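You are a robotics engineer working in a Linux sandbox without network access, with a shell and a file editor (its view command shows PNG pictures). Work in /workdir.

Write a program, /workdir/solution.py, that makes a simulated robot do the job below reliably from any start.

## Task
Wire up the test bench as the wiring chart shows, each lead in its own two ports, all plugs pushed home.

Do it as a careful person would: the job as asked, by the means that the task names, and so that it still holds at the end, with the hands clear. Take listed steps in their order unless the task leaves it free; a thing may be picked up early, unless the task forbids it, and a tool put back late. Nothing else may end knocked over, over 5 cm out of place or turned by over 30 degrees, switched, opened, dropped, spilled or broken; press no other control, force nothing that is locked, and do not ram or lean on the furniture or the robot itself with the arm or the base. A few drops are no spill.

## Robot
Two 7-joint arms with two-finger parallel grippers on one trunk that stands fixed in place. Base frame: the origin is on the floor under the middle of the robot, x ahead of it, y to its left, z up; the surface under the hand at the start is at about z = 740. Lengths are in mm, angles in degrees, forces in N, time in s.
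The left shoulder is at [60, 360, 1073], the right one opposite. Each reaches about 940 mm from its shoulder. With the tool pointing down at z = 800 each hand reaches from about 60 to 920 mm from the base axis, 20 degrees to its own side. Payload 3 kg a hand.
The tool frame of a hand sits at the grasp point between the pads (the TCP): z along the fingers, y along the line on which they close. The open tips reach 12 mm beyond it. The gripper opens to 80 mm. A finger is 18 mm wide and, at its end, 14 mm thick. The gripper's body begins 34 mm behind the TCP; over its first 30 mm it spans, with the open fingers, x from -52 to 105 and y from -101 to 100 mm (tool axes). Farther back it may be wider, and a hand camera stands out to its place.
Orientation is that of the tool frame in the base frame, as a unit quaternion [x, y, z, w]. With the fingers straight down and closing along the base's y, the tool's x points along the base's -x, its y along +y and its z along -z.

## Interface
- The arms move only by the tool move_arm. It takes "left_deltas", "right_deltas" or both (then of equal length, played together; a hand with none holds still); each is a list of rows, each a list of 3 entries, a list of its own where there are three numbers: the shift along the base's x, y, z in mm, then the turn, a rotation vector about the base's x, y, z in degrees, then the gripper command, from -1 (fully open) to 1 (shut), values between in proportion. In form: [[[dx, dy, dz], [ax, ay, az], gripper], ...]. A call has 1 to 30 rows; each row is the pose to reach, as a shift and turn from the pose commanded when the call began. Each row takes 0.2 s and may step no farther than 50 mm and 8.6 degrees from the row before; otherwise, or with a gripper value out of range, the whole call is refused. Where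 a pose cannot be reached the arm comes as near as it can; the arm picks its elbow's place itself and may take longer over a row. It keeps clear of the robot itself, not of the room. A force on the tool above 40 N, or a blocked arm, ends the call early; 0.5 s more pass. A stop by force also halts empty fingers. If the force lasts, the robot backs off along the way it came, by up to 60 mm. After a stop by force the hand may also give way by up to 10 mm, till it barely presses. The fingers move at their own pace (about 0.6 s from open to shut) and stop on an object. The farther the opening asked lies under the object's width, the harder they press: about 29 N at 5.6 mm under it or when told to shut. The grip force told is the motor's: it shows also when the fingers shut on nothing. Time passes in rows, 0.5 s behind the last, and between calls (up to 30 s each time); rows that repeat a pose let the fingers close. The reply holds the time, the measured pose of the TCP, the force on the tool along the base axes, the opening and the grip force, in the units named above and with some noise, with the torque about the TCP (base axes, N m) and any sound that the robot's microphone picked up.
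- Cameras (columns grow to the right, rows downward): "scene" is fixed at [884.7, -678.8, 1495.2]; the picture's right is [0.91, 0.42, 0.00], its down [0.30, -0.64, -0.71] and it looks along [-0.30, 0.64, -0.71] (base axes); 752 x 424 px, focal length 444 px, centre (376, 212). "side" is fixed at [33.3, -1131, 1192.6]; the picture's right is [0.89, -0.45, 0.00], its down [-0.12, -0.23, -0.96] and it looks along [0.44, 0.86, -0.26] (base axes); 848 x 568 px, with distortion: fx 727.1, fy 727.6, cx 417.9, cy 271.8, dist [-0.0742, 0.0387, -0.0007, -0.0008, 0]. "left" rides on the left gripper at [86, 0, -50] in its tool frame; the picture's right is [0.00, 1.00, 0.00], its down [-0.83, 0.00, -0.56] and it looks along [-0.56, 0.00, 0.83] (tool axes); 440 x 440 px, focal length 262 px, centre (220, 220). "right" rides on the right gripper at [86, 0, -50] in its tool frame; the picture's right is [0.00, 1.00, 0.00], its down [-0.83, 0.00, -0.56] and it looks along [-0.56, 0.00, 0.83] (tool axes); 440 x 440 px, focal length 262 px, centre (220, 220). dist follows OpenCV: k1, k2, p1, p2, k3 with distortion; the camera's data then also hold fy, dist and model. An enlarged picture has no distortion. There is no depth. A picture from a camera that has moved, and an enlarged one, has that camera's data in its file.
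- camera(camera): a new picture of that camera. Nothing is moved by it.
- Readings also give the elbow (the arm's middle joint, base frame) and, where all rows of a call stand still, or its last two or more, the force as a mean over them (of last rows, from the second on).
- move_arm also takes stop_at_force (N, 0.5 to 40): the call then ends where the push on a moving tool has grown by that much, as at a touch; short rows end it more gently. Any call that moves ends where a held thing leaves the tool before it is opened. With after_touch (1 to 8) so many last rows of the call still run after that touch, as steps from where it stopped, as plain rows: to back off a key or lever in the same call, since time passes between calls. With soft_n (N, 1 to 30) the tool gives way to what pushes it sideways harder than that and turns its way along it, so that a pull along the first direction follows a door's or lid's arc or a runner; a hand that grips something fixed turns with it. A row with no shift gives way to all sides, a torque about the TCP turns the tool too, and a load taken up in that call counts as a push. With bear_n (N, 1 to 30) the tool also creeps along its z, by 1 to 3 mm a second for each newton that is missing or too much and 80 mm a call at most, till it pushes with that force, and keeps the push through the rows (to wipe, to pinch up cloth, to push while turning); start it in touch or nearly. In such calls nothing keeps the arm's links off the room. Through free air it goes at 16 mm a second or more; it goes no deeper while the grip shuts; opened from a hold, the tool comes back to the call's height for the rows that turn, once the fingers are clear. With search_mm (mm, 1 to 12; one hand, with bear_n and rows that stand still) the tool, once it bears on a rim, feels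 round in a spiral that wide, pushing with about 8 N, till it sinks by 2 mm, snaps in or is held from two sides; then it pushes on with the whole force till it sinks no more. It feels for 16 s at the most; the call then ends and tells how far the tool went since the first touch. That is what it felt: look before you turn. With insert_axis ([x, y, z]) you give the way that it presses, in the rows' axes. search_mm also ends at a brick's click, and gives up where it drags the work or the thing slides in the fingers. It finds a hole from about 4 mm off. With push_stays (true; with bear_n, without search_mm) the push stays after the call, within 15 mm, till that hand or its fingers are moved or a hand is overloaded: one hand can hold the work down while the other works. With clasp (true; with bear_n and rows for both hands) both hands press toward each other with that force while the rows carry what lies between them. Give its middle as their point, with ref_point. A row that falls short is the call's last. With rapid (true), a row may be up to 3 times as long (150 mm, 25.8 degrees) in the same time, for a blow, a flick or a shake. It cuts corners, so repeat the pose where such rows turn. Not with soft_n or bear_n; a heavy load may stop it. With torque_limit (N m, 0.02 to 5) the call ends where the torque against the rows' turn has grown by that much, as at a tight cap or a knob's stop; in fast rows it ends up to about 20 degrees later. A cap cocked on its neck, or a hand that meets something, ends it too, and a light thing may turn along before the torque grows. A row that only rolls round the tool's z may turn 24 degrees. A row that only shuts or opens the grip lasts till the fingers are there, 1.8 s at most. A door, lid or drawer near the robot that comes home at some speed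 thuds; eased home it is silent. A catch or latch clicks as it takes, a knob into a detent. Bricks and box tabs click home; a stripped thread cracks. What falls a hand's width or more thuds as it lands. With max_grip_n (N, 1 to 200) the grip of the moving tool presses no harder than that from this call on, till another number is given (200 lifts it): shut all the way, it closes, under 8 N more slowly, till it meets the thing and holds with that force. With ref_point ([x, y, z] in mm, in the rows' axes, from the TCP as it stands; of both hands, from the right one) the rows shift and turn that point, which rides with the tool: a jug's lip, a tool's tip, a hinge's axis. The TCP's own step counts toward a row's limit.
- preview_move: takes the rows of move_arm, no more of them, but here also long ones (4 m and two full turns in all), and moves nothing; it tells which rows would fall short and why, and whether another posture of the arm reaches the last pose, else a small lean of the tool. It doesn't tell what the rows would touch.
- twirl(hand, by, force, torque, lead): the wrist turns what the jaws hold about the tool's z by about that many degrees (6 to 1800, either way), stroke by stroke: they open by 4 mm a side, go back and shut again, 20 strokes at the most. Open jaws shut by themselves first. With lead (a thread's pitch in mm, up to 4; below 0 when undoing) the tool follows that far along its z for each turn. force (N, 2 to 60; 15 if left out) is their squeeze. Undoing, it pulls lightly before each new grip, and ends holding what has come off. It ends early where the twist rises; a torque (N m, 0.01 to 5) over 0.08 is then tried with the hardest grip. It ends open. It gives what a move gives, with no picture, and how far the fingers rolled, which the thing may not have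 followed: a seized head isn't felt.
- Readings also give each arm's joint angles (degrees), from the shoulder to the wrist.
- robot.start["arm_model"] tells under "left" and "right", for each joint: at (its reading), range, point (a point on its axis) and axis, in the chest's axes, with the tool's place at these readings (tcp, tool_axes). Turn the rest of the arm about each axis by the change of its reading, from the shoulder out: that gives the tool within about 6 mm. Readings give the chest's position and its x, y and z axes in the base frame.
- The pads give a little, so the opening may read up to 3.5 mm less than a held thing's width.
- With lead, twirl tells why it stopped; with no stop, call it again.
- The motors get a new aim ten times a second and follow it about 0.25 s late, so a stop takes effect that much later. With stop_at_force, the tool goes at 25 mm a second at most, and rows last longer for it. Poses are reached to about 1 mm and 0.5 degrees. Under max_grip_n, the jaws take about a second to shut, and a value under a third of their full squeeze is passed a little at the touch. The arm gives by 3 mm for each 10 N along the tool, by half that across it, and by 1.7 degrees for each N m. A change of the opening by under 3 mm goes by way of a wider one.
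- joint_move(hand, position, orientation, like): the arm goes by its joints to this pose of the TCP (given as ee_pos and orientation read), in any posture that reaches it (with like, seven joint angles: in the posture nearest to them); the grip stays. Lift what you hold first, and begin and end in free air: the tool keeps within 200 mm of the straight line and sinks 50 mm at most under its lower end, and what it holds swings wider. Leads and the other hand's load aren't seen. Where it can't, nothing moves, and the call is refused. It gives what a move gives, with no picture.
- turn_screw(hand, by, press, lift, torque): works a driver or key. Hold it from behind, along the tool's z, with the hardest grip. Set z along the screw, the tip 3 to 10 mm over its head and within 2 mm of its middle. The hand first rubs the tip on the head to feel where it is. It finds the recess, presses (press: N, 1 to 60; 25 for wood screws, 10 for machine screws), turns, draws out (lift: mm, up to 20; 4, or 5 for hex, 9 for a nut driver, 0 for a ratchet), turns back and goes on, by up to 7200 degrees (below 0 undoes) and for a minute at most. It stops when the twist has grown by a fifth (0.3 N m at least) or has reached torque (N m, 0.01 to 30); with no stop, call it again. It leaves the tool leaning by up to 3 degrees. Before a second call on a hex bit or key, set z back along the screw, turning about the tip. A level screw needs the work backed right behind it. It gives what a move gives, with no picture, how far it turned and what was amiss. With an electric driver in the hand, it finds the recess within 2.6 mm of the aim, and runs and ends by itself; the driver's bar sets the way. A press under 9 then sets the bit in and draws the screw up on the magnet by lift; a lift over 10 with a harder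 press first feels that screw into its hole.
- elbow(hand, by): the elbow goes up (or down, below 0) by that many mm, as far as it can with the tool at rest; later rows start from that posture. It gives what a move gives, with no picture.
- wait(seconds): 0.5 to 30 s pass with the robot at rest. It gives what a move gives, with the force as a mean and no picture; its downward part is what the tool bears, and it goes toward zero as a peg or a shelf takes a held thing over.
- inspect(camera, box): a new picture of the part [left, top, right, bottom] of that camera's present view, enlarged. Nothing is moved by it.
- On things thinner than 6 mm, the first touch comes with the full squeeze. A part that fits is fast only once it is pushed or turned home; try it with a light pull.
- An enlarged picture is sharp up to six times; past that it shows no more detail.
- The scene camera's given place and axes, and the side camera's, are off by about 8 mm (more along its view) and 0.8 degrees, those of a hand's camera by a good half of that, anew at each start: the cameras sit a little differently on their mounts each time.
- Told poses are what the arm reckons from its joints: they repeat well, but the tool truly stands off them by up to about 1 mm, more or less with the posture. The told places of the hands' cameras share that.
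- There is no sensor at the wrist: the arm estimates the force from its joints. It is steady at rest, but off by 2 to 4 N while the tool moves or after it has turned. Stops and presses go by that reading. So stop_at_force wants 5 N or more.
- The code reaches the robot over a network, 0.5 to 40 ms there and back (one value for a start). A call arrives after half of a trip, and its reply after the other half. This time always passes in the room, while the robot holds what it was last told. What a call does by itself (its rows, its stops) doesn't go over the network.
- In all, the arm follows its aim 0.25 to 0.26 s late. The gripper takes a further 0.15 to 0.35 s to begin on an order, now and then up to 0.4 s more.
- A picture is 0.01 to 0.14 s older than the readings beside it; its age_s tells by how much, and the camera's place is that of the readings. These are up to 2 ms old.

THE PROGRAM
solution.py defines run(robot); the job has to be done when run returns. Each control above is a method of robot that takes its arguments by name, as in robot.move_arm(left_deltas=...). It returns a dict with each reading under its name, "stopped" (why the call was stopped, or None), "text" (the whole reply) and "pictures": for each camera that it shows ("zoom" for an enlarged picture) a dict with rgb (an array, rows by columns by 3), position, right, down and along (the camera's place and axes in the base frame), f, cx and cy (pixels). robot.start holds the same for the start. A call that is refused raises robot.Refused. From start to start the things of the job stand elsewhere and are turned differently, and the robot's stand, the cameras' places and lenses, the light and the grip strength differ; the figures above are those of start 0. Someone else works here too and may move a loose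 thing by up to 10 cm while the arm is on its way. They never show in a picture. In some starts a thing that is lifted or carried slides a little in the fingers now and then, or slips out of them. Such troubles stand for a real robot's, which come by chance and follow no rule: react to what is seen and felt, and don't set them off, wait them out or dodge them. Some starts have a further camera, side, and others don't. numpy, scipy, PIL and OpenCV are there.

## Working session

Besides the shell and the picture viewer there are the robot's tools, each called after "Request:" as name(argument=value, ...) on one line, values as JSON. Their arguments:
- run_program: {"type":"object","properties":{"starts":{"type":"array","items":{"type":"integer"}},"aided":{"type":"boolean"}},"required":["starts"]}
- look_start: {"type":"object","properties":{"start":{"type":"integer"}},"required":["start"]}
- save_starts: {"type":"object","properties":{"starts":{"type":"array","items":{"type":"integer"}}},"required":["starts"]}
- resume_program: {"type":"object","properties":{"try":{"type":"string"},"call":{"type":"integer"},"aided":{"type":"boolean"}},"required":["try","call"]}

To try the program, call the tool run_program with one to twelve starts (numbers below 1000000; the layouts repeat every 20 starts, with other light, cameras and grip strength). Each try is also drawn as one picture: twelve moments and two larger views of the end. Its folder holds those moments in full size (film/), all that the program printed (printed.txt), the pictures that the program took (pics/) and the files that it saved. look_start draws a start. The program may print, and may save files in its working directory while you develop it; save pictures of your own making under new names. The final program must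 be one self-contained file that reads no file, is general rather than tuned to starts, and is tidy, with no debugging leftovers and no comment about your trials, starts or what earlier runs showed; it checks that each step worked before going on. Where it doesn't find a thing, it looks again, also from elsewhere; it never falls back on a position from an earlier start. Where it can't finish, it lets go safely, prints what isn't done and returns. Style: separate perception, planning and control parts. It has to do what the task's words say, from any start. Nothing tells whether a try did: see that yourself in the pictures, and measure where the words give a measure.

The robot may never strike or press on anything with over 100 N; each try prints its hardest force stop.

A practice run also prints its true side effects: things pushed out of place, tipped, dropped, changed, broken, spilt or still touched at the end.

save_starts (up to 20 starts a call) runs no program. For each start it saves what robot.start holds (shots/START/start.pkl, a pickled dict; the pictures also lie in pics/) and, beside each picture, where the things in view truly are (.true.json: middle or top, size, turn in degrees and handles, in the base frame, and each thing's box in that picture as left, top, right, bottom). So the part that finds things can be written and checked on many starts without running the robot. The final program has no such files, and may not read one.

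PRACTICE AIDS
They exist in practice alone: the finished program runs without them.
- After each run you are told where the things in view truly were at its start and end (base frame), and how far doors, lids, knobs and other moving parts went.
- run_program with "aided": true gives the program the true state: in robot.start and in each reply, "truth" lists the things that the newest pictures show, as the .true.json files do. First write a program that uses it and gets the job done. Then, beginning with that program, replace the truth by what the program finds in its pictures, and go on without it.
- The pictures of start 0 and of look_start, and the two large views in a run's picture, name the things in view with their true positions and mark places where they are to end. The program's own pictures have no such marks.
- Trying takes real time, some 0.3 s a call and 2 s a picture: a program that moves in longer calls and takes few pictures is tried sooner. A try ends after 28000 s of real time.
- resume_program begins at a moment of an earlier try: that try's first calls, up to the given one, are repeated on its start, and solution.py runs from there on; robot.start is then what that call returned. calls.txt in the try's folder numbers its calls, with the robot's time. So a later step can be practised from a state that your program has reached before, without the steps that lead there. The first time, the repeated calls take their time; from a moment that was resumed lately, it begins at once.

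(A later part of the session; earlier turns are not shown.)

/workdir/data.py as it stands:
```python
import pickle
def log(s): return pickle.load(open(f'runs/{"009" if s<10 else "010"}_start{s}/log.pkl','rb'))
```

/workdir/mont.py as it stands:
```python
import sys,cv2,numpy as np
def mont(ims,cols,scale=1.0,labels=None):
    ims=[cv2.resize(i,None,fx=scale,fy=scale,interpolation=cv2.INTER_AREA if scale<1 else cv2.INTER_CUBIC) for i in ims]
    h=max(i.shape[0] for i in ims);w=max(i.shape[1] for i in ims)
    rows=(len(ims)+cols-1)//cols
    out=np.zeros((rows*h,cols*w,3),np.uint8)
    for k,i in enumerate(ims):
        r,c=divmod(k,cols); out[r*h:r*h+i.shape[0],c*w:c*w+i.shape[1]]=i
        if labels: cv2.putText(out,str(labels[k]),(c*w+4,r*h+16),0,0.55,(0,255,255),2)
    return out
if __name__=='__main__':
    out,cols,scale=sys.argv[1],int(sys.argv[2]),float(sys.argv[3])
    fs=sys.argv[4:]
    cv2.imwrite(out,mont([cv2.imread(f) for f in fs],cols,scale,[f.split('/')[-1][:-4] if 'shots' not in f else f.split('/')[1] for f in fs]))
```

```bash
cd /workdir && cat parts/c_bench.py parts/d_plugs.py
```

```text
# ----------------------------------------------------------------------------------------------
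# Perception: the devices
# ----------------------------------------------------------------------------------------------

# A device's frame has its origin under the middle of its front, x into it, y left, z as the base.
# A face is its plane ("front", or the height of a top), its extent and its paint, back to front:
# ("rect", colour, y, half width, from, to) or ("disc", colour, y, middle, radius).
DARK, GREY, LIGHT, MAT = (35, 35, 35), (65, 68, 68), (195, 195, 185), (100, 135, 113)
RED, BLUE, YELLOW = (170, 50, 42), (55, 85, 165), (205, 175, 50)


def socket(colour, inner, y):
    return [("disc", colour, y, 770, 7.5), ("disc", inner, y, 770, 4.6), ("disc", DARK, y, 770, 2.3)]


def usb_socket(y):
    return [("rect", (120, 125, 120), y, 7.5, 765.2, 772.8), ("rect", DARK, y, 6.3, 766.4, 771.6),
            ("rect", (110, 115, 110), y, 1.6, 780.5, 787.5)]


def phone(colour, y):
    return [("rect", colour, y, 30, 0, 130), ("rect", DARK, y, 27.3, 3, 127),
            ("rect", (230, 230, 220), y, 18.7, 49, 92), ("rect", (160, 160, 155), y, 11, 57, 84)]


@dataclass
class Device:
    name: str
    hand: str
    row_y: float
    plane: object
    extent: tuple
    paint: list
    solids: list
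    ports: list


DEVICES = [
    Device("supply", "left", 300, "front", (42, 750, 858),
           [("rect", LIGHT, 0, 47, 740, 862), ("rect", (45, 70, 50), 0, 35, 833, 854),
            ("disc", GREY, 32, 817, 8), ("disc", GREY, -32, 817, 8)]
           + socket(DARK, LIGHT, 20) + socket(RED, LIGHT, -20),
           [((0, -48, 740), (140, 48, 863)), ((-13, -41, 811), (0, 41, 829))],
           [("supply -", "banana", (0, 20, 770)), ("supply +", "banana", (0, -20, 770))]),
    Device("tester", "left", 120, "front", (82, 752, 780),
           [("rect", GREY, 0, 88, 740, 797)] + socket(DARK, (90, 92, 92), 68)
           + socket(RED, (90, 92, 92), 30) + socket(BLUE, (90, 92, 92), -30)
           + socket(YELLOW, (90, 92, 92), -68),
           [((0, -89, 740), (90, 89, 798)), ((35, -60, 798), (82, 60, 809))],
           [("tester IN-", "banana", (0, 68, 770)), ("tester IN+", "banana", (0, 30, 770)),
            ("tester LO", "banana", (0, -30, 770)), ("tester HI", "banana", (0, -68, 770))]),
    Device("meter", "left", -50, 772.0, (39, -13, 142),
           [("rect", YELLOW, 0, 40, -14, 143), ("rect", BLUE, 0, 34.5, -9.5, 138),
            ("rect", (175, 185, 160), 0, 28, 98, 130), ("disc", GREY, 0, 61, 20.5),
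            ("disc", (115, 160, 215), 16, 11, 8.5), ("disc", YELLOW, -16, 11, 8.5),
            ("disc", DARK, 16, 11, 2.3), ("disc", DARK, -16, 11, 2.3)],
           [((-18, -42, 740), (145, 42, 772.5)), ((39, -22, 772), (83, 22, 788))],
           [("meter COM", "banana", (11, 16, 772)), ("meter V", "banana", (11, -16, 772))]),
    Device("charger", "right", -190, "front", (55, 756, 790),
           [("rect", (45, 50, 48), 0, 59, 740, 793)] + usb_socket(38) + usb_socket(0) + usb_socket(-38),
           [((0, -60, 740), (70, 60, 795))],
           [("charger 1", "usb-a", (0, 38, 769)), ("charger 2", "usb-a", (0, 0, 769)),
            ("charger 3", "usb-a", (0, -38, 769))]),
    Device("phones", "right", -390, 773.5, (100, 0, 100),
           [("rect", (160, 158, 148), 0, 105, -10, 140)] + phone((200, 145, 160), 70)
           + phone((50, 130, 135), 0) + phone((195, 175, 100), -70),
           [((0, -107, 740), (145, 107, 777))],
           [("phone A", "usb-c", (0, 70, 769)), ("phone B", "usb-c", (0, 0, 769)),
            ("phone C", "usb-c", (0, -70, 769))])]


@dataclass
class Frame:
    """A place on the table and a turn about the vertical."""
    origin: np.ndarray
    yaw: float

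    def to_base(self, points):
        return np.asarray(points, float) @ turn("z", self.yaw).T + self.origin

    def to_local(self, points):
        return (np.asarray(points, float) - self.origin) @ turn("z", self.yaw)


def fill_hull(image, pixels, value=1):
    hull = cv2.convexHull(np.round(np.clip(pixels, -4000, 4000) * 16).astype(np.int32))
    cv2.fillConvexPoly(image, hull, value, shift=4)


def open_area(view):
    """1 where the picture shows the room, 0 where it shows the hand."""
    area = np.ones(view.rgb.shape[:2], np.float32)
    half = view.width / 2
    pieces = [corners((-52, -104, -55), (24, 104, -32))]
    for side in (-1, 1):
        pad = corners((-10, half - 1, -5), (10.5, half + 16, 13.5))
        stem = np.r_[corners((-11, half + 6, -6), (12, half + 18, -2)),
                     corners((-16, half + 12, -36), (16, half + 42, -30))]
        pieces += [pad * vec(1, side, 1), stem * vec(1, side, 1)]
    for piece in pieces:
        fill_hull(area, view.project(piece @ view.tool.T + view.tcp), 0)
    return area


def face_grid(device, step, margin=(0, 0)):
    """Points that cover a device's face (device frame), with their two coordinates in it."""
    half, low, high = device.extent
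    across, along = np.meshgrid(np.arange(-half - margin[1] * step, half + margin[1] * step + 1e-6, step),
                                np.arange(low - margin[0] * step, high + margin[0] * step + 1e-6, step))
    if device.plane == "front":
        return np.stack([0 * across, across, along], -1), across, along
    return np.stack([along, across, 0 * across + device.plane], -1), across, along


def face_template(device, step):
    _, across, along = face_grid(device, step)
    canvas = np.zeros(across.shape + (3,), np.float32)
    for shape, colour, y, *size in device.paint:
        if shape == "rect":
            inside = np.minimum(size[0] - np.abs(across - y), np.minimum(along - size[1], size[2] - along))
        else:
            inside = size[1] - np.hypot(across - y, along - size[0])
        canvas += np.clip(inside / step + 0.5, 0, 1)[..., None] * (colour - canvas)
    return canvas


def band_pass(image, valid, step):
    def blur(sigma):
        weight = cv2.GaussianBlur(valid, (0, 0), sigma)[..., None]
        return cv2.GaussianBlur(image * valid[..., None], (0, 0), sigma) / np.maximum(weight, 1e-3)
    return ((blur(1.2) - blur(9.0 / step)) * valid[..., None]).astype(np.float32)


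def match_device(view, device, guess, reach, step):
    """(score, frame) of the best match of a device's face within reach (x, y) of a guess."""
    margin = np.round(vec(*reach) / step).astype(int)
    points = guess.to_base(face_grid(device, step, margin)[0])
    valid = (view.sample(points, open_area(view)) > 0.99).astype(np.float32)
    seen = band_pass(view.sample(points).astype(np.float32), valid, step)
    template = face_template(device, step)
    template = band_pass(template, np.ones(template.shape[:2], np.float32), step)
    energy = cv2.matchTemplate((seen ** 2).sum(2), np.ones(template.shape[:2], np.float32), cv2.TM_CCORR)
    score = (cv2.matchTemplate(seen, template, cv2.TM_CCORR)
             / np.sqrt((np.maximum(energy, 0) + template.size) * (template ** 2).sum()))
    peak = np.array(np.unravel_index(score.argmax(), score.shape))
    along, across = (peak - margin) * step
    port = np.mean([place for _, _, place in device.ports], axis=0)
    if device.plane != "front":
        return float(score.max()), Frame(guess.to_base((along, across, 0)), guess.yaw)
    ray = guess.to_base(port + (0, across, along)) - view.eye
    found = view.eye + ray * (port[2] - view.eye[2]) / ray[2]
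    return float(score.max()), Frame(guess.origin + found - guess.to_base(port), guess.yaw)


def find_row(view):
    """The frame of the row of devices, from the meter's face; None if that isn't in view."""
    meter = next(device for device in DEVICES if device.name == "meter")
    ahead = view.eye + view.axes[:, 2] * (meter.plane - view.eye[2]) / view.axes[2, 2]
    matches = [match_device(view, meter, Frame(ahead * vec(1, 1, 0), yaw), (300, 340), 2.0)
               for yaw in range(-12, 13, 3)]
    score, frame = max(matches, key=lambda match: match[0])
    matches = [match_device(view, meter, Frame(frame.origin, frame.yaw + change), (12, 12), 1.0)
               for change in np.arange(-2, 2.1, 0.5)]
    score, frame = max(matches, key=lambda match: match[0])
    return Frame(frame.to_base((0, -meter.row_y, 0)), frame.yaw) if score > 0.55 else None


# ----------------------------------------------------------------------------------------------
# Perception: leads and plugs
# ----------------------------------------------------------------------------------------------

@dataclass
class Shape:
    """A plug: its body, the metal ahead of it, the relief behind it, and the opening it is held at."""
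    length: float
    width: float
    height: float
    metal: float
    relief: float
    held: float
    round: bool = False


CABLE = 3.6
SHAPES = {"banana": Shape(26.0, 11.0, 11.0, 13.0, 9.5, 9.7, True),
          "usb-a": Shape(26.0, 16.0, 8.0, 9.0, 8.0, 15.0),
          "usb-c": Shape(22.0, 12.4, 6.6, 6.3, 8.0, 11.2),
          "cable": Shape(18.0, CABLE, CABLE, 0.0, 0.0, 2.0, True)}

# How a lead differs from the mat: log red/green, log blue/green and log green.
TINTS = {"black": (0.25, 0.12, -0.88), "red": (1.33, 0.0, -0.76), "blue": (-0.17, 0.64, -0.34),
         "yellow": (0.43, -1.0, 0.26), "white": (0.28, 0.08, 0.44), "green": (-0.42, -0.48, -0.1),
         "orange": (0.9, -0.62, -0.14)}
COLOURS = list(TINTS)
KINDS = {colour: ("banana", "banana") if colour in COLOURS[:4] else ("usb-a", "usb-c") for colour in COLOURS}


@dataclass(eq=False)
class Plug:
    """A plug, or a stretch of cable: its middle and the way it points."""
    colour: str
    kind: str
    centre: np.ndarray
    yaw: float
    score: float = 0.0
    area: float = 0.0

    @property
    def shape(self):
        return SHAPES[self.kind]

    def outline(self):
        """Points along the plug, from its tip to the end of its relief."""
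        half = self.shape.length / 2
        return self.centre + np.linspace(half + self.shape.metal, -half - self.shape.relief, 9)[:, None] * heading(self.yaw)


class TopMap:
    """A picture laid flat on a level, with how much of each lead's colour every cell has."""

    def __init__(self, view, low, high, step, level, hidden=()):
        self.view, self.low, self.step, self.level = view, vec(*low[:2]), step, level
        x, y = np.meshgrid(np.arange(low[0], high[0], step), np.arange(low[1], high[1], step), indexing="ij")
        self.points = np.stack([x, y, 0 * x + level], -1)
        area = open_area(view)
        for solid in hidden:
            fill_hull(area, view.project(solid), 0)
        self.valid = view.sample(self.points, area) > 0.99
        self.rgb = view.sample(self.points)
        ratio = np.log((self.rgb + 8.0) / (self._background() + 8.0))
        weights = vec(1.0, 1.0, 0.55)
        seen = np.stack([ratio[..., 0] - ratio[..., 1], ratio[..., 2] - ratio[..., 1], ratio[..., 1]], -1) * weights
        tints = np.array(list(TINTS.values())) * weights
        amount = np.clip(seen @ tints.T / (tints ** 2).sum(1), 0, 1.45)
        misfit = amount ** 2 * (tints ** 2).sum(1) - 2 * amount * (seen @ tints.T)
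        best = misfit.argmin(-1)
        self.share = {}
        for k, colour in enumerate(COLOURS):
            shadow = 0.4 if colour == "black" else 0.15
            share = np.clip((amount[..., k] - shadow) / (0.9 - shadow), 0, 1)
            if colour == "black" and step >= 1:
                share = np.maximum(share, 0.5 * (ndimage.white_tophat(amount[..., k], 7) > 0.32))
            self.share[colour] = (share * (best == k) * self.valid).astype(np.float32)
        self._drop_seams()

    def _drop_seams(self):
        """Long straight dark strips are gaps between tables, not leads."""
        strip = np.ones((int(70 / self.step) | 1, int(6 / self.step) | 1), np.uint8)
        dark = (self.share["black"] > 0.7).astype(np.uint8)
        seams = cv2.morphologyEx(dark, cv2.MORPH_OPEN, strip, borderValue=0)
        self.restrict(cv2.dilate(seams, np.ones((int(30 / self.step) | 1, int(6 / self.step) | 1), np.uint8)) == 0)

    def _background(self):
        stride = max(1, int(round(2.0 / self.step)))
        nearest = ndimage.distance_transform_edt(~self.valid[::stride, ::stride], return_indices=True)[1]
        small = self.rgb[::stride, ::stride][tuple(nearest)]
        if self.valid.any():
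            small[~self.valid[::stride, ::stride]] = np.median(self.rgb[self.valid], axis=0)
        small = cv2.GaussianBlur(cv2.medianBlur(np.ascontiguousarray(small), 31), (0, 0), 2)
        return cv2.resize(small, self.rgb.shape[1::-1], interpolation=cv2.INTER_LINEAR).astype(np.float32)

    def cell(self, points):
        """(column, row) where the camera sees these points on the map."""
        ray = np.asarray(points, float) - self.view.eye
        flat = self.view.eye[:2] + ray[..., :2] * (self.level - self.view.eye[2]) / ray[..., 2:]
        return ((flat - self.low) / self.step)[..., ::-1]

    def restrict(self, inside):
        self.valid &= inside
        for share in self.share.values():
            share *= inside

    def shows(self, points, margin):
        """Whether the map shows each of these places and the margin round it."""
        seen = ndimage.minimum_filter(self.valid, int(2 * margin / self.step) + 1, mode="constant")
        return ndimage.map_coordinates(seen, ((points[:, :2] - self.low) / self.step).T, order=0)

    def lead_points(self):
        """For each colour, the square mm that show its lead."""
        stride = int(round(1.0 / self.step))
        points = {}
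        for colour in COLOURS:
            labels = ndimage.label(self.share[colour][::stride, ::stride] > 0.45)[0]
            points[colour] = self.points[::stride, ::stride][(labels > 0) & (np.bincount(labels.ravel())[labels] > 25)]
        return points

    def others(self, colour):
        return sum(share for name, share in self.share.items() if name != colour)


@functools.lru_cache(None)
def plug_filter(kind, yaw):
    """On a 1 mm map, answers 1 to a body with a cable behind it and nothing beside or ahead of it."""
    x, y = np.mgrid[-32:33, -32:33]
    ahead, side = heading(yaw), heading(yaw + 90)
    along, across = x * ahead[0] + y * ahead[1], np.abs(x * side[0] + y * side[1])
    half, wide = SHAPES[kind].length / 2, SHAPES[kind].width / 2
    zones = [(0.4, (np.abs(along) < half - 1) & (across < wide - 3)),
             (0.4, (np.abs(along) < half - 1) & (across >= wide - 3) & (across < wide - 0.5)),
             (0.2, (along < -half - 2) & (along > -half - 18) & (across < 2)),
             (-0.4, (np.abs(along) < half) & (across > wide + 1.5) & (across < wide + 5)),
             (-0.5, (along > half + 3) & (along < half + 10) & (across < wide - 1)),
             (-0.3, (along < -half - 5) & (along > -half - 18) & (across > 4.5) & (across < wide + 2))]
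    return sum(weight * zone / zone.sum() for weight, zone in zones).astype(np.float32)


def plug_solids(kind):
    """Corner points of a plug's body, relief and first length of cable (plug frame)."""
    shape = SHAPES[kind]
    angles = np.radians(np.arange(0, 360, 22.5))

    def ring(x, diameter):
        return np.c_[0 * angles + x, diameter / 2 * np.cos(angles), diameter / 2 * np.sin(angles)]
    half = vec(shape.length, shape.width, shape.height) / 2
    body = np.r_[ring(half[0], shape.width), ring(-half[0], shape.width)] if shape.round else corners(-half, half)
    end = -half[0] - shape.relief
    return [body, np.r_[ring(-half[0], min(8.0, shape.height - 1)), ring(end, 5.0)],
            np.r_[ring(end, CABLE), ring(end - 4, CABLE)]]


def cut_out(image, cell, reach):
    """The square of an image round a (column, row) cell, 0 beyond the image."""
    shift = np.float32([[1, 0, reach - cell[0]], [0, 1, reach - cell[1]]])
    return cv2.warpAffine(image.astype(np.float32), shift, (2 * reach + 1,) * 2, flags=cv2.INTER_NEAREST)


def fit_outline(top, plug, reach, turns, shown=0.75):
    """Shifts and turns a plug until its silhouette covers its colour, and scores the overlap.

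    The score falls where less than the part `shown` of the silhouette is in view.
    """
    size, slack = int(40 / top.step), int(reach / top.step)
    anchor = np.round(top.cell(plug.centre)).astype(int)
    share, valid = (cut_out(image, anchor, size + slack)
                    for image in (top.share[plug.colour], top.valid & (top.others(plug.colour) < 0.4)))
    evidence, yaws = (share - 0.45) * valid, plug.yaw + np.asarray(turns, float)
    masks, tops = np.zeros((2, len(yaws), 2 * size + 1, 2 * size + 1), np.uint8)
    for (k, yaw), solid in itertools.product(enumerate(yaws), plug_solids(plug.kind)):
        cells = top.cell(Frame(plug.centre, yaw).to_base(solid)) - anchor + size
        fill_hull(masks[k], cells)
        fill_hull(tops[k], cells[solid[:, 2] > -0.1])
    gains = correlate(evidence, tops) + correlate(np.maximum(evidence, 0), masks > tops)
    gains = ndimage.gaussian_filter(gains, (0, 0.7 / top.step, 0.7 / top.step))
    k, row, column = np.unravel_index(gains.argmax(), gains.shape)
    mask = masks[k]
    share, valid = (image[row:row + len(mask), column:column + len(mask)] for image in (share, valid))
    near, far = (cv2.dilate(mask, np.ones((int(gap / top.step) | 1,) * 2, np.uint8)) for gap in (3, 11))
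    rim = (far - near) * valid
    score = ((share * mask).sum() / max((valid * mask).sum(), shown * mask.sum())
             - (share * rim).sum() / max(rim.sum(), 1))
    scale = (plug.centre[2] - top.view.eye[2]) / (top.level - top.view.eye[2])
    offset = (vec(row, column) - slack) * top.step * scale
    return Plug(plug.colour, plug.kind, plug.centre + np.r_[offset, 0], wrap(yaws[k]), float(score),
                float(gains.max()) * top.step ** 2)


def thick_spots(share):
    """Cells of a 1 mm map where a colour is thicker than a cable."""
    solid = cv2.GaussianBlur(share, (0, 0), 3.5, borderType=cv2.BORDER_CONSTANT)
    peaks = np.argwhere((solid == ndimage.maximum_filter(solid, 13)) & (solid > max(0.4, 0.55 * solid.max())))
    return sorted(peaks, key=lambda peak: -solid[tuple(peak)])[:6]


def find_plugs(top, colour, kinds):
    """The loose plugs of one colour that a map shows, best first, one for each of kinds at most."""
    shrink = int(round(1.0 / top.step))
    share = top.share[colour][::shrink, ::shrink]
    yaws = range(0, 360, 15)
    spots = []
    for row, column in thick_spots(share):
        patch, fits = cut_out(share, (column, row), 42), {}
        for kind in set(kinds):
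            answer = correlate(patch, np.array([plug_filter(kind, yaw) for yaw in yaws]))
            k, *place = np.unravel_index(answer.argmax(), answer.shape)
            centre = np.r_[top.low + vec(row, column) + place - 10, TABLE + SHAPES[kind].height / 2]
            fits[kind] = fit_outline(top, Plug(colour, kind, centre, yaws[k]), 5, np.arange(-12, 13, 2))
            fits[kind].score = (fits[kind].score + float(answer.max())) / 2
        spots.append((max(fits.values(), key=lambda plug: plug.area), fits))
    kept = []
    for plug, fits in sorted(spots, key=lambda spot: -spot[0].score):
        if plug.score > 0.43 and not any(overlap(plug, other) for other, _ in kept):
            kept.append((plug, fits))
    kept = kept[:len(kinds)]
    order = max(itertools.permutations(kinds, len(kept)),
                key=lambda order: sum(fits[kind].area for kind, (_, fits) in zip(order, kept)))
    return [fits[kind] for kind, (_, fits) in zip(order, kept)]


def overlap(plug, other):
    along, across, _ = Frame(other.centre, other.yaw).to_local(plug.centre)
    return abs(along) < 24 and abs(across) < 9


def merge_plugs(plugs, kinds):
    """At most one plug for each of kinds, taken in their order."""
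    left, kept = list(kinds), []
    for plug in plugs:
        if plug.kind in left:
            left.remove(plug.kind)
            kept.append(plug)
    return kept


def lead_tree(points):
    """Some of a lead's points, and the tree that joins them along the lead and over short gaps."""
    nodes = points[np.unique(np.round(points / 4), axis=0, return_index=True)[1]]
    gaps = distance_matrix(nodes, nodes)
    return nodes, csgraph.minimum_spanning_tree(gaps * (gaps < 32))


def lead_end(points, known):
    """The last stretch of a lead's points that is farthest along it from a known place, or None."""
    if len(points) < 60:
        return None
    points, tree = lead_tree(points)
    parts = csgraph.connected_components(tree, directed=False)[1]

    def farthest(start):
        along = csgraph.dijkstra(tree, directed=False, indices=start)
        end = np.where(np.isfinite(along), along, -1).argmax()
        return end, np.abs(csgraph.dijkstra(tree, directed=False, indices=end) - 30).argmin()
    main = np.flatnonzero(parts == np.bincount(parts).argmax())
    start = farthest(main[0])[0] if known is None else main[np.linalg.norm(points[main] - known, axis=1).argmin()]
    end, before = farthest(start)
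    return points[end], bearing(points[end] - points[before])


def cable_stretches(points, plug):
    """The plain stretches of a lead's cable behind a plug, each pointing the way to it."""
    if len(points) < 60:
        return []
    nodes, tree = lead_tree(points)
    straight = np.linalg.norm(nodes - plug.centre, axis=1)
    along = csgraph.dijkstra(tree, directed=False, indices=straight.argmin())
    near = nodes[(straight > 28) & (straight < 135) & (along < 1.6 * straight + 15)]
    tail, stretches = plug.outline()[-1], []
    for point in near[np.unique(np.round(near / 6), axis=0, return_index=True)[1]]:
        around = points[np.linalg.norm(points - point, axis=1) < 10, :2]
        spread, axes = np.linalg.eigh(np.cov(around.T) if len(around) > 30 else np.eye(2))
        middle = np.r_[around.mean(0), TABLE + CABLE / 2]
        yaw = bearing(axes[:, 1] * np.sign(axes[:, 1] @ (tail - middle)[:2]))
        if spread[0] < 3.2 and spread[1] > 20 and abs(wrap(yaw - bearing(tail - middle))) < 50:
            stretches.append(Plug(plug.colour, "cable", middle, yaw))
    return stretches


def seating(view, solids, port):
    """How far a port's plug stands out from home, or None if no such plug shows there."""
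    if port.upright:
        angles = np.linspace(0, 360, 12, endpoint=False)
        hole, ring = (view.sample(port.place + radius * np.array([[heading(angle) for angle in angles]])).max(-1)
                      for radius in (1.0, 7.0))
        return 0.0 if np.median(hole) > 0.4 * np.median(ring) else None
    home = port.place - SHAPES[port.kind].length / 2 * port.axes[:, 0]
    top = TopMap(view, home[:2] - 80, home[:2] + 80, 0.5, home[2], solids)
    fits = [fit_outline(top, Plug(port.colour, port.kind, home - out * port.axes[:, 0], bearing(port.axes[:, 0])),
                        8, (-3, 0, 3), 0.35) for out in (0, 13, 26)]
    plug = max(fits, key=lambda fit: fit.area)
    out, aside, _ = (home - plug.centre) @ port.axes
    return out if plug.score > 0.4 and abs(aside) < 5 else None
```

```bash
cd /workdir && cat debug.py; cat lg.py; cat t33.py t34.py; ls runs | tail -30
```

```text
# ==== development hooks ====
import pickle as _pk, time as _tm, traceback as _tb
np.set_printoptions(suppress=True, precision=1, linewidth=200)
_S = dict(n=0, t=0, truth=None, views=[], t0=_tm.time())
_log = open('log.txt', 'w')
def _p(*a):
    print(f"[{_S['n']} t{_S['t']:.0f}]", *a, flush=True, file=_log)
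    if a[0].startswith('RESULT'): print(*a)
class _Spy:
    def __init__(s, r): s.r = r; s.start = r.start; s.Refused = r.Refused
    def __getattr__(s, k):
        def f(**kw):
            _S['n'] += 1
            if _tm.time() - _S['t0'] > 1800: _p('RESULT timeout'); raise TimeoutError
            try: o = getattr(s.r, k)(**kw)
            except s.r.Refused as e: _p('REFUSED', k, e); raise
            _S['t'] = o.get('time_s', _S['t']); _S['truth'] = o.get('truth') or _S['truth']; _S['joints'] = o.get('left_joint angles', _S.get('joints'))
            ex = [l[:150] for l in (o.get('text') or '').split('\n') if l and not l.startswith(('left_', 'right_', 'chest', 'time_s', 'left joints', 'right joints', 'stops so far')) and 'every row is in' not in l]
            if k in ('camera', 'inspect'): ex = [l for l in ex if 'heard' in l]
            if ex: _p('  ~', k, ' | '.join(ex).replace('the commanded pose is now the measured one', '').replace('stopped in row 3 ', '').replace('it sank and bears again, or is held from two sides', 'sank').replace('tool went since the first touch', 'went'))
            return o
        return f
def _wrap(cls, name, show):
    old = getattr(cls, name)
    def f(s, *a, **k):
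        r = old(s, *a, **k); m = show(s, r, *a)
        if m: _p(name, m)
        return r
    setattr(cls, name, f)
def _pl(p): return p and f"{p.colour}/{p.kind[-1]} {p.centre[:2]} {p.yaw:.0f} s{p.score:.2f}"
def _tr(colour, at):
    T = [t for t in _S['truth'] or [] if t['name'] == colour + ' plug']
    if not T: return ''
    t = min(T, key=lambda t: np.linalg.norm(at - t['centre'])); return f"true {t['centre']} yaw{wrap(t['yaw']+90):.0f} tilt{t['tilt']}"
def _view(s, v, pic):
    _S['views'].append((_S['n'], s.side, v, _S['truth']))
_wrap(Hand, 'view_of', _view)
_wrap(Hand, 'calibrate', lambda s, r: f"{s.side} {r} {s.mount}")
_wrap(Job, 'locate_device', lambda s, r, d, row: f"{d.name} {r.origin[:2]}")
_wrap(Job, 'read_wiring', lambda s, r, row: f"{row.origin} {row.yaw} {r[1]}")
_wrap(Job, 'close_look', lambda s, r, p: f"{r and _pl(r[0])} {_tr(p.colour, p.centre)}")
_wrap(Job, 'close_on', lambda s, r, p, g, *a: f"{r} {g.kind} {g.posture} tilt{g.tilt} lead{g.lead} floor{g.floor:.1f} gap{g.gap} skew{g.skew:.0f} at {p[0][:2]} shut{_S.get('shut')}")
_wrap(Hand, 'grip', lambda s, r, o: _S.update(shut=s.width if o == 0 else _S.get('shut')))
_wrap(Job, 'press_home', lambda s, r, p, g: f"{p.name} {r} off {(s.hand.tcp-g.port_pose(p)[0])@p.axes} w{s.hand.width}")
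_wrap(Job, 'lay_down', lambda s, r, *a: f"{s.hand.tcp}")
_wrap(Job, 'measure', lambda s, r, ps: f"{[(p.name, o if o is None else round(float(o), 1)) for p, o in zip(ps, r)]}")
_wrap(Job, 'unroll', lambda s, r, *a: f"{_S.get('joints')}")
_wrap(Job, 'search', lambda s, r, *a: f"{len(s.bench.loose)} {' '.join(p.colour[:3]+p.kind[-1]+'%d'%(p.score*100) for p in s.bench.loose)}")
_do = Job.work_on
def _do2(s, plug, port, coming=None):
    _p('STEP', port.name, port.posture, _pl(plug), 'try', port.attempts, 'awk' * port.awkward + 'PRE' * bool(coming), 'j', s.hand.joints.round(), 'loose', len(s.bench.loose), '/', len(s.bench.open_ports()), f"real{_tm.time()-_S['t0']:.0f} cpu{_tm.process_time():.0f}")
    _S.setdefault('benches', []).append((_S['n'], _pk.dumps(_plain(s.bench)))); return _do(s, plug, port, coming)
Job.work_on = _do2
def _plain(o):
    if isinstance(o, (list, tuple)): return type(o)(_plain(x) for x in o)
    if isinstance(o, dict): return {k: _plain(v) for k, v in o.items()}
    if hasattr(o, '__dict__'): return dict(_cls=type(o).__name__, **_plain(o.__dict__))
    return o
_fin = Job.finish
def _fin2(s):
    if s.bench is not None:
        _S.setdefault('benches', []).append((_S['n'], _pk.dumps(_plain(s.bench))))
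        _p('RESULT filled', sum(p.filled for p in s.bench.ports), 'attempts', sum(p.attempts for p in s.bench.ports), f"real{_tm.time()-_S['t0']:.0f}")
    _fin(s)
Job.finish = _fin2
_run = run
def run(robot):
    try: _run(_Spy(robot))
    except TimeoutError: pass
    except Exception: _tb.print_exc(file=__import__('sys').stdout)
    _pk.dump((_plain(_S['views']), _S.get('benches')), open('dbg.pkl', 'wb'))
import re,sys
# one line per step
run=sys.argv[1];lo=int(sys.argv[2]) if len(sys.argv)>2 else 0;hi=int(sys.argv[3]) if len(sys.argv)>3 else 9999
out=[];cur=None
for l in open(f'/workdir/runs/{run}/log.txt'):
    m=re.match(r'\[(\d+) t(\d+)\]\s+(.*)',l)
    if not m: continue
    n=int(m[1]);t=re.sub(r'\s+',' ',m[3]).replace('[ ','[').replace(' ]',']');t=re.sub(r'(\d)\.\d*(?=[ \]])',r'\1',t) if not t.startswith(('close_on','press_home','measure','STEP','close_look')) else t
    def xy(s): return ','.join(str(round(float(v))) for v in s.split())
    if t.startswith('STEP'):
        k=re.match(r'STEP (.*) (plain|leaning) (\w+)/(\w) \[(.*?)\] (-?\d+) s([\d.]+) try (\d+) (awk)?(PRE)?',t)
        cur=[n,f"{n} {k[1].split()[-1]} {k[3][:3]}{k[4]} {xy(k[5])} #{k[8]}{' awk' if k[9] else ''}{' PRE' if k[10] else ''}"];out.append(cur);continue
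    if cur is None: continue
    if t.startswith('close_look'):
        k=re.match(r'close_look (\w+)/(\w) \[(.*?)\] (-?\d+) s([\d.]+)',t);z=re.search(r'true \[(.*?)\] yaw(-?\d+) tilt(\d+)',t)
        cur[1]+=f" |"+(f"{k[4]}° s{k[5][1:]}" if k else 'NONE')+(f" z{z[1].split(',')[2].strip()[:3]}" if z and z[1].split(',')[2].strip()[:3]>'747' else '')
    elif t.startswith('close_on'):
        k=re.match(r'close_on (\w+) (\S+) (\w+) tilt(\d+) lead([\d.]+) floor(-?[\d.]+) gap([\d.]+) skew(-?\d+) at \[(.*?)\] shut(\S+)',t)
        cur[1]+=f" |{'OK' if k[1]=='True' else 'no'} {'cable@'+xy(k[9]) if k[2]=='cable' else k[3][0]+k[4]+' l'+k[5]} f{k[6]} w{k[10]}"
    elif t.startswith('press_home'):
        k=re.match(r'press_home .* (True|False) off (\[.*\]) w(\S+)',t);cur[1]+=' |IN' if k[1]=='True' else f' |FAIL {k[2]} w{k[3]}'
    elif t.startswith('lay_down'): cur[1]+=' |laid '+xy(t[10:-1]).rsplit(',',1)[0]
    elif t.startswith('measure'):
        bad=[f'{a}:{b}' for a,b in re.findall(r"\('(.*?)', (\S+?)\)",t) if b=='None' or float(b)>2];cur[1]+=f' |m{n}'+(' '+' '.join(bad) if bad else '')
    elif t.startswith('~'):
        if 'snap' in t: continue
        if 'heard' in t: cur[1]+=f" |{n} "+re.search(r'heard: [^|]*',t)[0].upper()
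        elif 'out of reach' in t: cur[1]+=f' |{n} short'+('' if 'stretched' in t else ' '+t[t.find('(row'):][8:40])
        elif 'went' in t: cur[1]+=f" |{n} went"+re.search(r'\[.*?\]',t)[0]
        elif 'preview' in t: cur[1]+=' |unreachable'
        elif 'passed its limit' in t: cur[1]+=f' |{n} FORCE'+re.search(r'at (\d+)',t)[1]
        elif 'force on the tool changed' in t: cur[1]+=' |touch'
        else: cur[1]+=f' |{n} '+t[11:70]
    elif t.startswith(('RESULT','search','REFUSED')): cur[1]+=f' |{n} '+t[:60]
good=0
for n,t in out:
    if not lo<=n<=hi: continue
    if re.fullmatch(r'[^|]*#\d+ \|[^|]*\|OK [^|]*\|IN',re.sub(r' \|\d+ short(?= \||$)','',t)) and len(sys.argv)<5: print(t.split()[0]+':'+t.split()[1],end=' ');good=1
    else: print(('\n' if good else '')+t);good=0
print()
# overview before each given step, as a top map (row frame aligned), with the hand's real picture
exec(open('/workdir/dev.py').read())
ims=[]
for a in sys.argv[1:]:
    r,ns=a.split(':');V,B=dbg(r)
    for n in map(int,ns.split(',')):
        k=max(k for k in V if k<=n);v=V[k][0];b=B[min(B)]
        ims.append((f'{r[9:]}:{k}',topview(v,b.row.origin[0]+50,v.eye[1]+190,340,380).copy()))
sheet('a',ims,4,380)
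# dry planning on logged benches: the step that the present planner would take, with the spot drawn
exec(open('/workdir/t29.py').read().split("if __name__")[0])
ims=[]
for a in sys.argv[1:]:
    r,ns=a.split(':');V,B=dbg(r)
    for n in map(int,ns.split(',')):
        b=B[n];mv=pair_up(b,b.open_ports());o=work_order(b,mv,'left','plain');w=in_the_way(b,o)
        p,q,c=w or (*o[0],None);g=not c and p.score>0 and plugging_grasp(b,p,q)
        m=draw(b,[(None,c.points)] if c else []);lab=f"{r[9:]}:{n} {'PRE' if c else 'dir' if g else 'shift'} {q.name.split()[1]} / "+' '.join(x.name.split()[1] for _,x in o[:5])
        if not g:
            ch=shifting_grasp(b,p,q)
            if ch:
                pp=ch[1].pick_pose(ch[0]);w=resting_path(b,p,q,pp,(pp[0]+6*UP,pp[1]),c or Outlook())
                uv=lambda P:tuple((vec(420-b.across(P),30+b.depth(P))/1.4).astype(int).tolist())
                cv2.arrowedLine(m,uv(pp[0]),uv(w[-1][0]),(0,200,200),2);lab+=f' {ch[1].kind[0]} sk{ch[1].skew}'
        m=np.pad(m,((22,0),(0,0),(0,0)));ims.append((lab,m))
sheet('a',ims,2,685)
014_start28
014_start29
014_start30
014_start31
014_start32
014_start35
015_start21
015_start27
015_start33
015_start34
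015_start36
015_start37
015_start38
015_start39
015_start43
015_start45
015_start48
015_start49
016_start40
016_start42
016_start44
016_start46
016_start50
016_start51
016_start52
016_start53
016_start55
016_start56
016_start57
016_start68
```

```bash
cd /workdir && for r in 016_start50 016_start46 016_start56; do echo == $r; python3 lg.py $r; done; cat dev.py
```

```text
== 016_start50
41 IN- blaa 618,348 #0 PRE |-39° s.82 |OK p0 l13 f4.2 w9.4 |laid 578,319
54 IN- blaa 579,320 #1 PRE |-21° s.84 |OK p0 l13 f0.8 w9.6 |laid 578,311
67:IN+ 82:LO 97:HI 112:1 128:C 143:- 161:+ 178:IN- 
195 2 grea 567,-201 #0 PRE |0° s.90 |OK p0 l13 f1.2 w15.1 |laid 508,-210
211:A 226:2 241:B 256:3 
271 V yela 637,-5 #0 PRE |-26° s.88 |OK p0 l13 f1.4 w9.8 |laid 568,64
285:COM 
305 V yela 573,63 #1 |-37° s.83 |OK l45 l19.0 f0.6 w9.8 |316 went[-0.3, 0.4, -6] |319 went[2.7, 0.0, -3] |FAIL [-23.6 0.1 -3.4] w9.8 |321 HEARD: POP |laid 547,62 |m334 |m336 |m338 meter COM:None |m343 |m345
345 COM blua 684,24 #2 |4° s.45 z764 |no l45 l19.0 f0.9 w0.0
359 COM blua 685,27 #3 awk |4° s.45 z764 |no p0 l13 f0.5 w0.0
371 COM blua 685,27 #4 awk |4° s.45 z764 |no cable@655,26 f0.3 w0.0
381 V yela 564,89 #2 |-45° s.92 z748 |OK l45 l19.0 f0.7 w10.0 |395 went[-6.4, 0.3, -4] |398 went[-6.2, 0.5, -3] |FAIL [-23.4 -0.4 5.9] w10.0 |laid 527,77
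409:V 
427 COM blua 704,119 #5 awk |133° s.83 z748
433 COM blua 701,119 #6 awk |133° s.83 z748
437 COM blua 702,118 #7 awk |133° s.83 z748
441 COM blua 702,118 #8 awk |133° s.83 z748
445 COM blua 703,117 #9 awk |133° s.84 z748
449 COM blua 702,119 #10 awk |133° s.83 z748
453 COM blua 702,118 #11 awk |133° s.84 z748
457 COM blua 702,119 #12 awk |133° s.82 z748
461 COM blua 701,119 #13 awk |133° s.84 z748 |m467 |m469 |m471 |m474 |m476 |476 RESULT filled 13 attempts 33 real1476

== 016_start46
41:- 
58 IN- blaa 582,308 #0 PRE |0° s.89 |OK p0 l13 f1.1 w9.6 |laid 566,238
73:IN+ 
88 HI yela 527,24 #0 PRE |0° s.91 |OK p0 l13 f3.7 w9.6 |laid 597,13
101:LO 116:HI 
131 + reda 639,262 #0 PRE |0° s.92 |OK p20 l13 f0.8 w9.9 |laid 589,293
144 IN- blaa 571,237 #1 |146 REFUSED joint_move it found no way there; nothing moved |-26° s.80 |OK l40 l18.5 f1.0 w9.6 |IN
163:+ 
178 A whic 495,-154 #0 PRE |-9° s.84 |OK p0 l28 f1.2 w11.6 |laid 442,-147
194:3 209:C 
224 2 grea 659,-264 #0 |-34° s.70 |no p20 l28 f0.5 w17.4
234 2 grea 659,-264 #1 |-34° s.70 |OK cable@574,-214 f0.9 w2.6 |247 HEARD: POP |laid 497,-240 |m251 phone C:None |m255 charger 3:None |m260 |m262
262 C orac 661,-423 #2 |-24° s.84 |touch |270 HEARD: POP |no p10 l21.5 f15.1 w2.6 |m277 |m279
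279:3 
296 V yela 536,-35 #0 PRE |-36° s.86 |OK p0 l13 f1.1 w9.6 |laid 488,-13
310 V yela 492,-16 #1 PRE |-45° s.90 |OK p0 l13 f0.9 w9.6 |laid 517,63
323:1 
339 A whic 478,-166 #1 PRE |-58° s.87 |OK p0 l6 f0.6 w11.6 |laid 463,-143
352:2 
367 C orac 635,-382 #3 awk |-41° s.86 |OK p0 l13 f1.3 w11.6 |laid 596,-360
380:C 395:B 411:A 427:COM 
448 V yela 560,26 #2 |-49° s.89 |OK cable@522,66 f0.1 w2.3 |laid 442,24
465 V yela 499,10 #3 |-17° s.89 |OK l45 l19.0 f0.5 w9.9 |IN |m489 |m491 |m493 |m496 |m498 |498 RESULT filled 14 attempts 30 real1439

== 016_start56
41:- 58:+ 
73 IN- blaa 666,201 #0 |-51° s.79 |OK cable@571,257 f0.3 w3.0 |83 HEARD: POP |laid 544,152 |m92 supply +:None
94:IN+ 109:LO 124:HI 
139 IN- blaa 632,176 #1 |-15° s.86 |OK p20 l6 f1.2 w9.9 |touch |laid 607,148
152:+ 
169 IN- blaa 676,223 #2 |161° s.80 |OK cable@605,223 f0.2 w2.7 |179 HEARD: POP |laid 574,123 |m188 supply +:None |m192
192 IN- blaa 636,184 #3 |36° s.82 |touch |OK cable@573,142 f3.7 w2.7 |laid 572,140
208:1 
224 2 grea 557,-316 #0 PRE |-26° s.85 |OK p0 l13 f0.4 w15.2 |laid 609,-306
237:2 253:A 268:B 283:3 298:C 
313 + reda 690,195 #4 |49° s.88 |OK p20 l28 f0.9 w9.5 |touch |laid 629,204
327 IN- blaa 646,219 #4 |17° s.82 |touch |no cable@518,179 f3.5 w0.0
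340 IN- blaa 648,217 #5 |21° s.80 |OK cable@517,187 f0.0 w2.3 |laid 505,254
355 V yela 649,-134 #0 PRE |356 short |-15° s.89 |OK p0 l13 f0.4 w9.9 |laid 568,-84
368:COM 388:V 
406 IN- blaa 637,224 #6 |-4° s.85 |OK cable@525,237 f0.2 w2.3 |laid 497,185
423 IN- blaa 603,212 #7 |28° s.88 |OK cable@482,195 f0.1 w1.9 |laid 513,183
438 + reda 648,216 #5 |39° s.89 |OK p20 l6 f0.6 w9.9 |laid 577,226
451 + reda 582,232 #6 |19° s.90 |OK p0 l6 f1.5 w9.9 |laid 612,206
464 IN- blaa 616,274 #8 |66° s.79 |no cable@647,269 f0.8 w0.0
474 IN- blaa 616,273 #9 |66° s.79 |OK cable@587,270 f0.0 w2.3 |480 HEARD: POP |laid 583,188 |m489 supply -:None |m493 |494 short |m495 |m498 |m500
500 - blaa 618,276 #2 |503 REFUSED joint_move it found no way there; nothing moved |66° s.81 |OK l40 l18.5 f0.3 w9.9 |515 went[5.2, 0.1, -0] |IN
523:IN- 
538 + reda 625,229 #7 |19° s.80 |OK cable@550,194 f0.2 w2.7 |laid 504,170
555 + reda 578,216 #8 |28° s.93 |OK cable@520,177 f0.7 w2.3 |laid 519,169
570 + reda 570,215 #9 |41° s.91 z748 |OK p0 l13 f4.4 w9.9 |laid 507,215
583 + reda 514,218 #10 |49° s.89 |OK l40 l18.5 f1.5 w9.9 |IN |m604 |m606 |607 short |m608 |m611 |m613 |613 RESULT filled 14 attempts 38 real1796

import glob,pickle,sys,time
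for _f in sorted(glob.glob('/workdir/parts/*.py')): exec(compile(open(_f).read(),_f,'exec'))
from data import log
from mont import mont
np.set_printoptions(suppress=True,precision=2,linewidth=200)
def views(s):
    L=log(s);M=pickle.load(open('/workdir/mounts.pkl','rb'));out=[]
    for l in L:
        sd=l['side'];B=[make_view(x['pic'],0).tcp-np.array(x['st'][sd+'_ee_pos']) for x in L if x['side']==sd]
        out.append(make_view(l['pic'],l['st'][sd+'_width'],M[2*s+(sd=='right')],np.median(B,0)))
    return out
def topview(v,x1,y1,h,w,s=1.,z=745.):
    I,J=np.mgrid[:h,:w];return v.sample(np.stack([x1-I*s,y1-J*s,0*I+z],-1))
def save(n,im): cv2.imwrite(f'/workdir/v/{n}.png',np.ascontiguousarray(im[...,::-1] if im.ndim==3 else im))
def _obj(o):
    if isinstance(o,(list,tuple)): return type(o)(_obj(x) for x in o)
    if isinstance(o,dict):
        if '_cls' in o:
            c=globals()[o['_cls']];r=c.__new__(c);r.__dict__.update({k:_obj(v) for k,v in o.items() if k!='_cls'});return r
        return {k:_obj(v) for k,v in o.items()}
    return o
def dbg(run):
    d=glob.glob(f'/workdir/runs/{run}*/dbg.pkl')[0];V,B=pickle.load(open(d,'rb'))
    return {n:(_obj(v),sd,t) for n,sd,v,t in V},{n:_obj(pickle.loads(b)) for n,b in B or []}
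def sheet(name,ims,cols=4,size=440):
    out=[]
    for lab,im in ims:
        im=cv2.resize(np.ascontiguousarray(im),(size,int(size*im.shape[0]/im.shape[1])),interpolation=cv2.INTER_AREA).copy();cv2.putText(im,str(lab),(4,18),0,.6,(255,255,0),2);out.append(im)
    h=max(i.shape[0] for i in out);out=[np.pad(i,((0,h-i.shape[0]),(0,0),(0,0))) for i in out]
    while len(out)%cols: out.append(0*out[0])
    save(name,np.vstack([np.hstack(out[i:i+cols]) for i in range(0,len(out),cols)]))
```

```bash
cd /workdir && python3 t33.py 016_start50:271,285,305,345,381,409,427,433 && ls runs/016_start50 runs/016_start50/film; sed -n '/STEP meter COM/,/STEP meter COM leaning blue.b .684/p' runs/016_start50/log.txt | cut -c1-260 | head -40
```

```text
runs/016_start50:
calls.txt
dbg.pkl
film
film.png
log.txt
pics
printed.txt
solution.py

runs/016_start50/film:
00_0s.png
01_44s.png
02_71s.png
03_110s.png
04_164s.png
05_228s.png
06_285s.png
07_394s.png
08_547s.png
09_722s.png
10_802s.png
11_890s.png
[285 t485] STEP meter COM leaning blue/a [609.5 114.4] 0 s0.87 try 0  j [20. 32. 12. 86.  3. 78. 30.] loose 2 / 2 real940 cpu43
[289 t493] close_look blue/a [611.5 113.9] 0 s0.91 true [613.0, 113.0, 746.0] yaw2 tilt90
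[293 t499] close_on True banana leaning tilt45 lead19.0 floor1.0 gap6 skew0 at [605.5 113.9] shut9.8
[298 t516]   ~ move_arm the left went: [-0.2, 0.1, -6.0] | heard: snap | (left hand): sank; 
[298 t516] press_home meter COM True off [-0.4 -0.1 -1.3] w9.8
[303 t526] unroll [-2.5, 24.7, 31.1, 121.3, -105.7, 28.4, -62.8]
[305 t528] STEP meter V leaning yellow/a [573.4  63.4] -40 s0.69 try 1  j [ -4.  -4.  34. 144. -84.  18. -71.] loose 1 / 1 real1009 cpu44
[307 t530] close_look yellow/a [574.4  62.9] -37 s0.83 true [575.0, 60.0, 746.0] yaw-37 tilt90
[311 t536] close_on True banana leaning tilt45 lead19.0 floor0.6 gap6 skew0 at [569.6  66.5] shut9.8
[316 t552]   ~ move_arm the left went: [-0.3, 0.4, -6.1] | (left hand): sank; 
[319 t566]   ~ move_arm the left went: [2.7, 0.0, -3.6] | (left hand): sank; 
[320 t568] press_home meter V False off [-23.6   0.1  -3.4] w9.8
[321 t574]   ~ move_arm heard: pop
[322 t575] unroll [-2.0, 35.1, 35.1, 116.7, -111.8, 36.0, -58.5]
[328 t585] lay_down [547.   62.7 849.9]
[334 t594] measure [('supply -', -1.0), ('supply +', 0.0)]
[336 t598] measure [('tester IN-', -2.0), ('tester IN+', -1.0), ('tester LO', 0.0), ('tester HI', -1.0)]
[338 t603] measure [('meter COM', None)]
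[343 t612] measure [('charger 1', -1.0), ('charger 2', -0.5), ('charger 3', -0.0)]
[345 t616] measure [('phone A', -0.5), ('phone B', 0.5), ('phone C', 1.0)]
[345 t616] STEP meter COM leaning blue/a [683.9  23.9] 18 s0.00 try 2  j [ 4. 37.  2. 86.  1. 76.  6.] loose 1 / 2 real1147 cpu55
[348 t626] close_look blue/a [684.9  26.9] 4 s0.45 true [727.0, 98.0, 764.0] yaw169 tilt12
[357 t644] close_on False banana leaning tilt45 lead19.0 floor0.9 gap6 skew-0 at [678.9  26.5] shut0.0
[359 t646] STEP meter COM leaning blue/a [684.9  26.9] 4 s0.45 try 3 awk j [ 44.   0.  -9. 140. -81.  23. -72.] loose 2 / 2 real1171 cpu56
[363 t655] close_look blue/a [684.9  26.9] 4 s0.45 true [727.0, 98.0, 764.0] yaw169 tilt12
[369 t664] close_on False banana plain tilt0 lead13 floor0.5 gap6 skew0 at [684.9  26.9] shut0.0
[371 t666] STEP meter COM leaning blue/a [684.9  26.9] 4 s0.45 try 4 awk j [16. 29. 15. 91.  2. 77. 29.] loose 2 / 2 real1187 cpu57
[373 t669] close_look blue/a [684.9  26.9] 4 s0.45 true [727.0, 98.0, 764.0] yaw169 tilt12
[379 t679] close_on False cable plain tilt0 lead9.0 floor0.3 gap7 skew0 at [654.9  25.6] shut0.0
[381 t681] STEP meter V leaning yellow/a [564.4  88.9] -47 s0.78 try 2  j [16. 29. 14. 91.  2. 76. 28.] loose 2 / 2 real1203 cpu60
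[385 t689] close_look yellow/a [565.9  87.9] -45 s0.92 true [565.0, 85.0, 748.0] yaw119 tilt73
[390 t696] close_on True banana leaning tilt45 lead19.0 floor0.7 gap6 skew0 at [561.7  92.1] shut10.0
[395 t722]   ~ move_arm the left went: [-6.4, 0.3, -4.9] | (left hand): sank; 
[398 t737]   ~ move_arm the left went: [-6.2, 0.5, -3.4] | (left hand): sank; 
[399 t739] press_home meter V False off [-23.4  -0.4   5.9] w10.0
[401 t746] unroll [-16.2, 43.2, 51.4, 117.9, -115.8, 45.7, -63.9]
[407 t755] lay_down [527.1  77.4 849.7]
[409 t757] STEP meter V leaning yellow/a [545.4  81.4] -9 s0.71 try 3  j [-37.  -3.  70. 141. -81.  20. -72.] loose 2 / 2 real1312 cpu62
[411 t759] close_look yellow/a [545.9  81.4] -11 s0.88 true [547.0, 79.0, 746.0] yaw168 tilt90
[415 t765] close_on True banana leaning tilt45 lead19.0 floor1.7 gap6 skew0 at [540.   82.5] shut9.8
```

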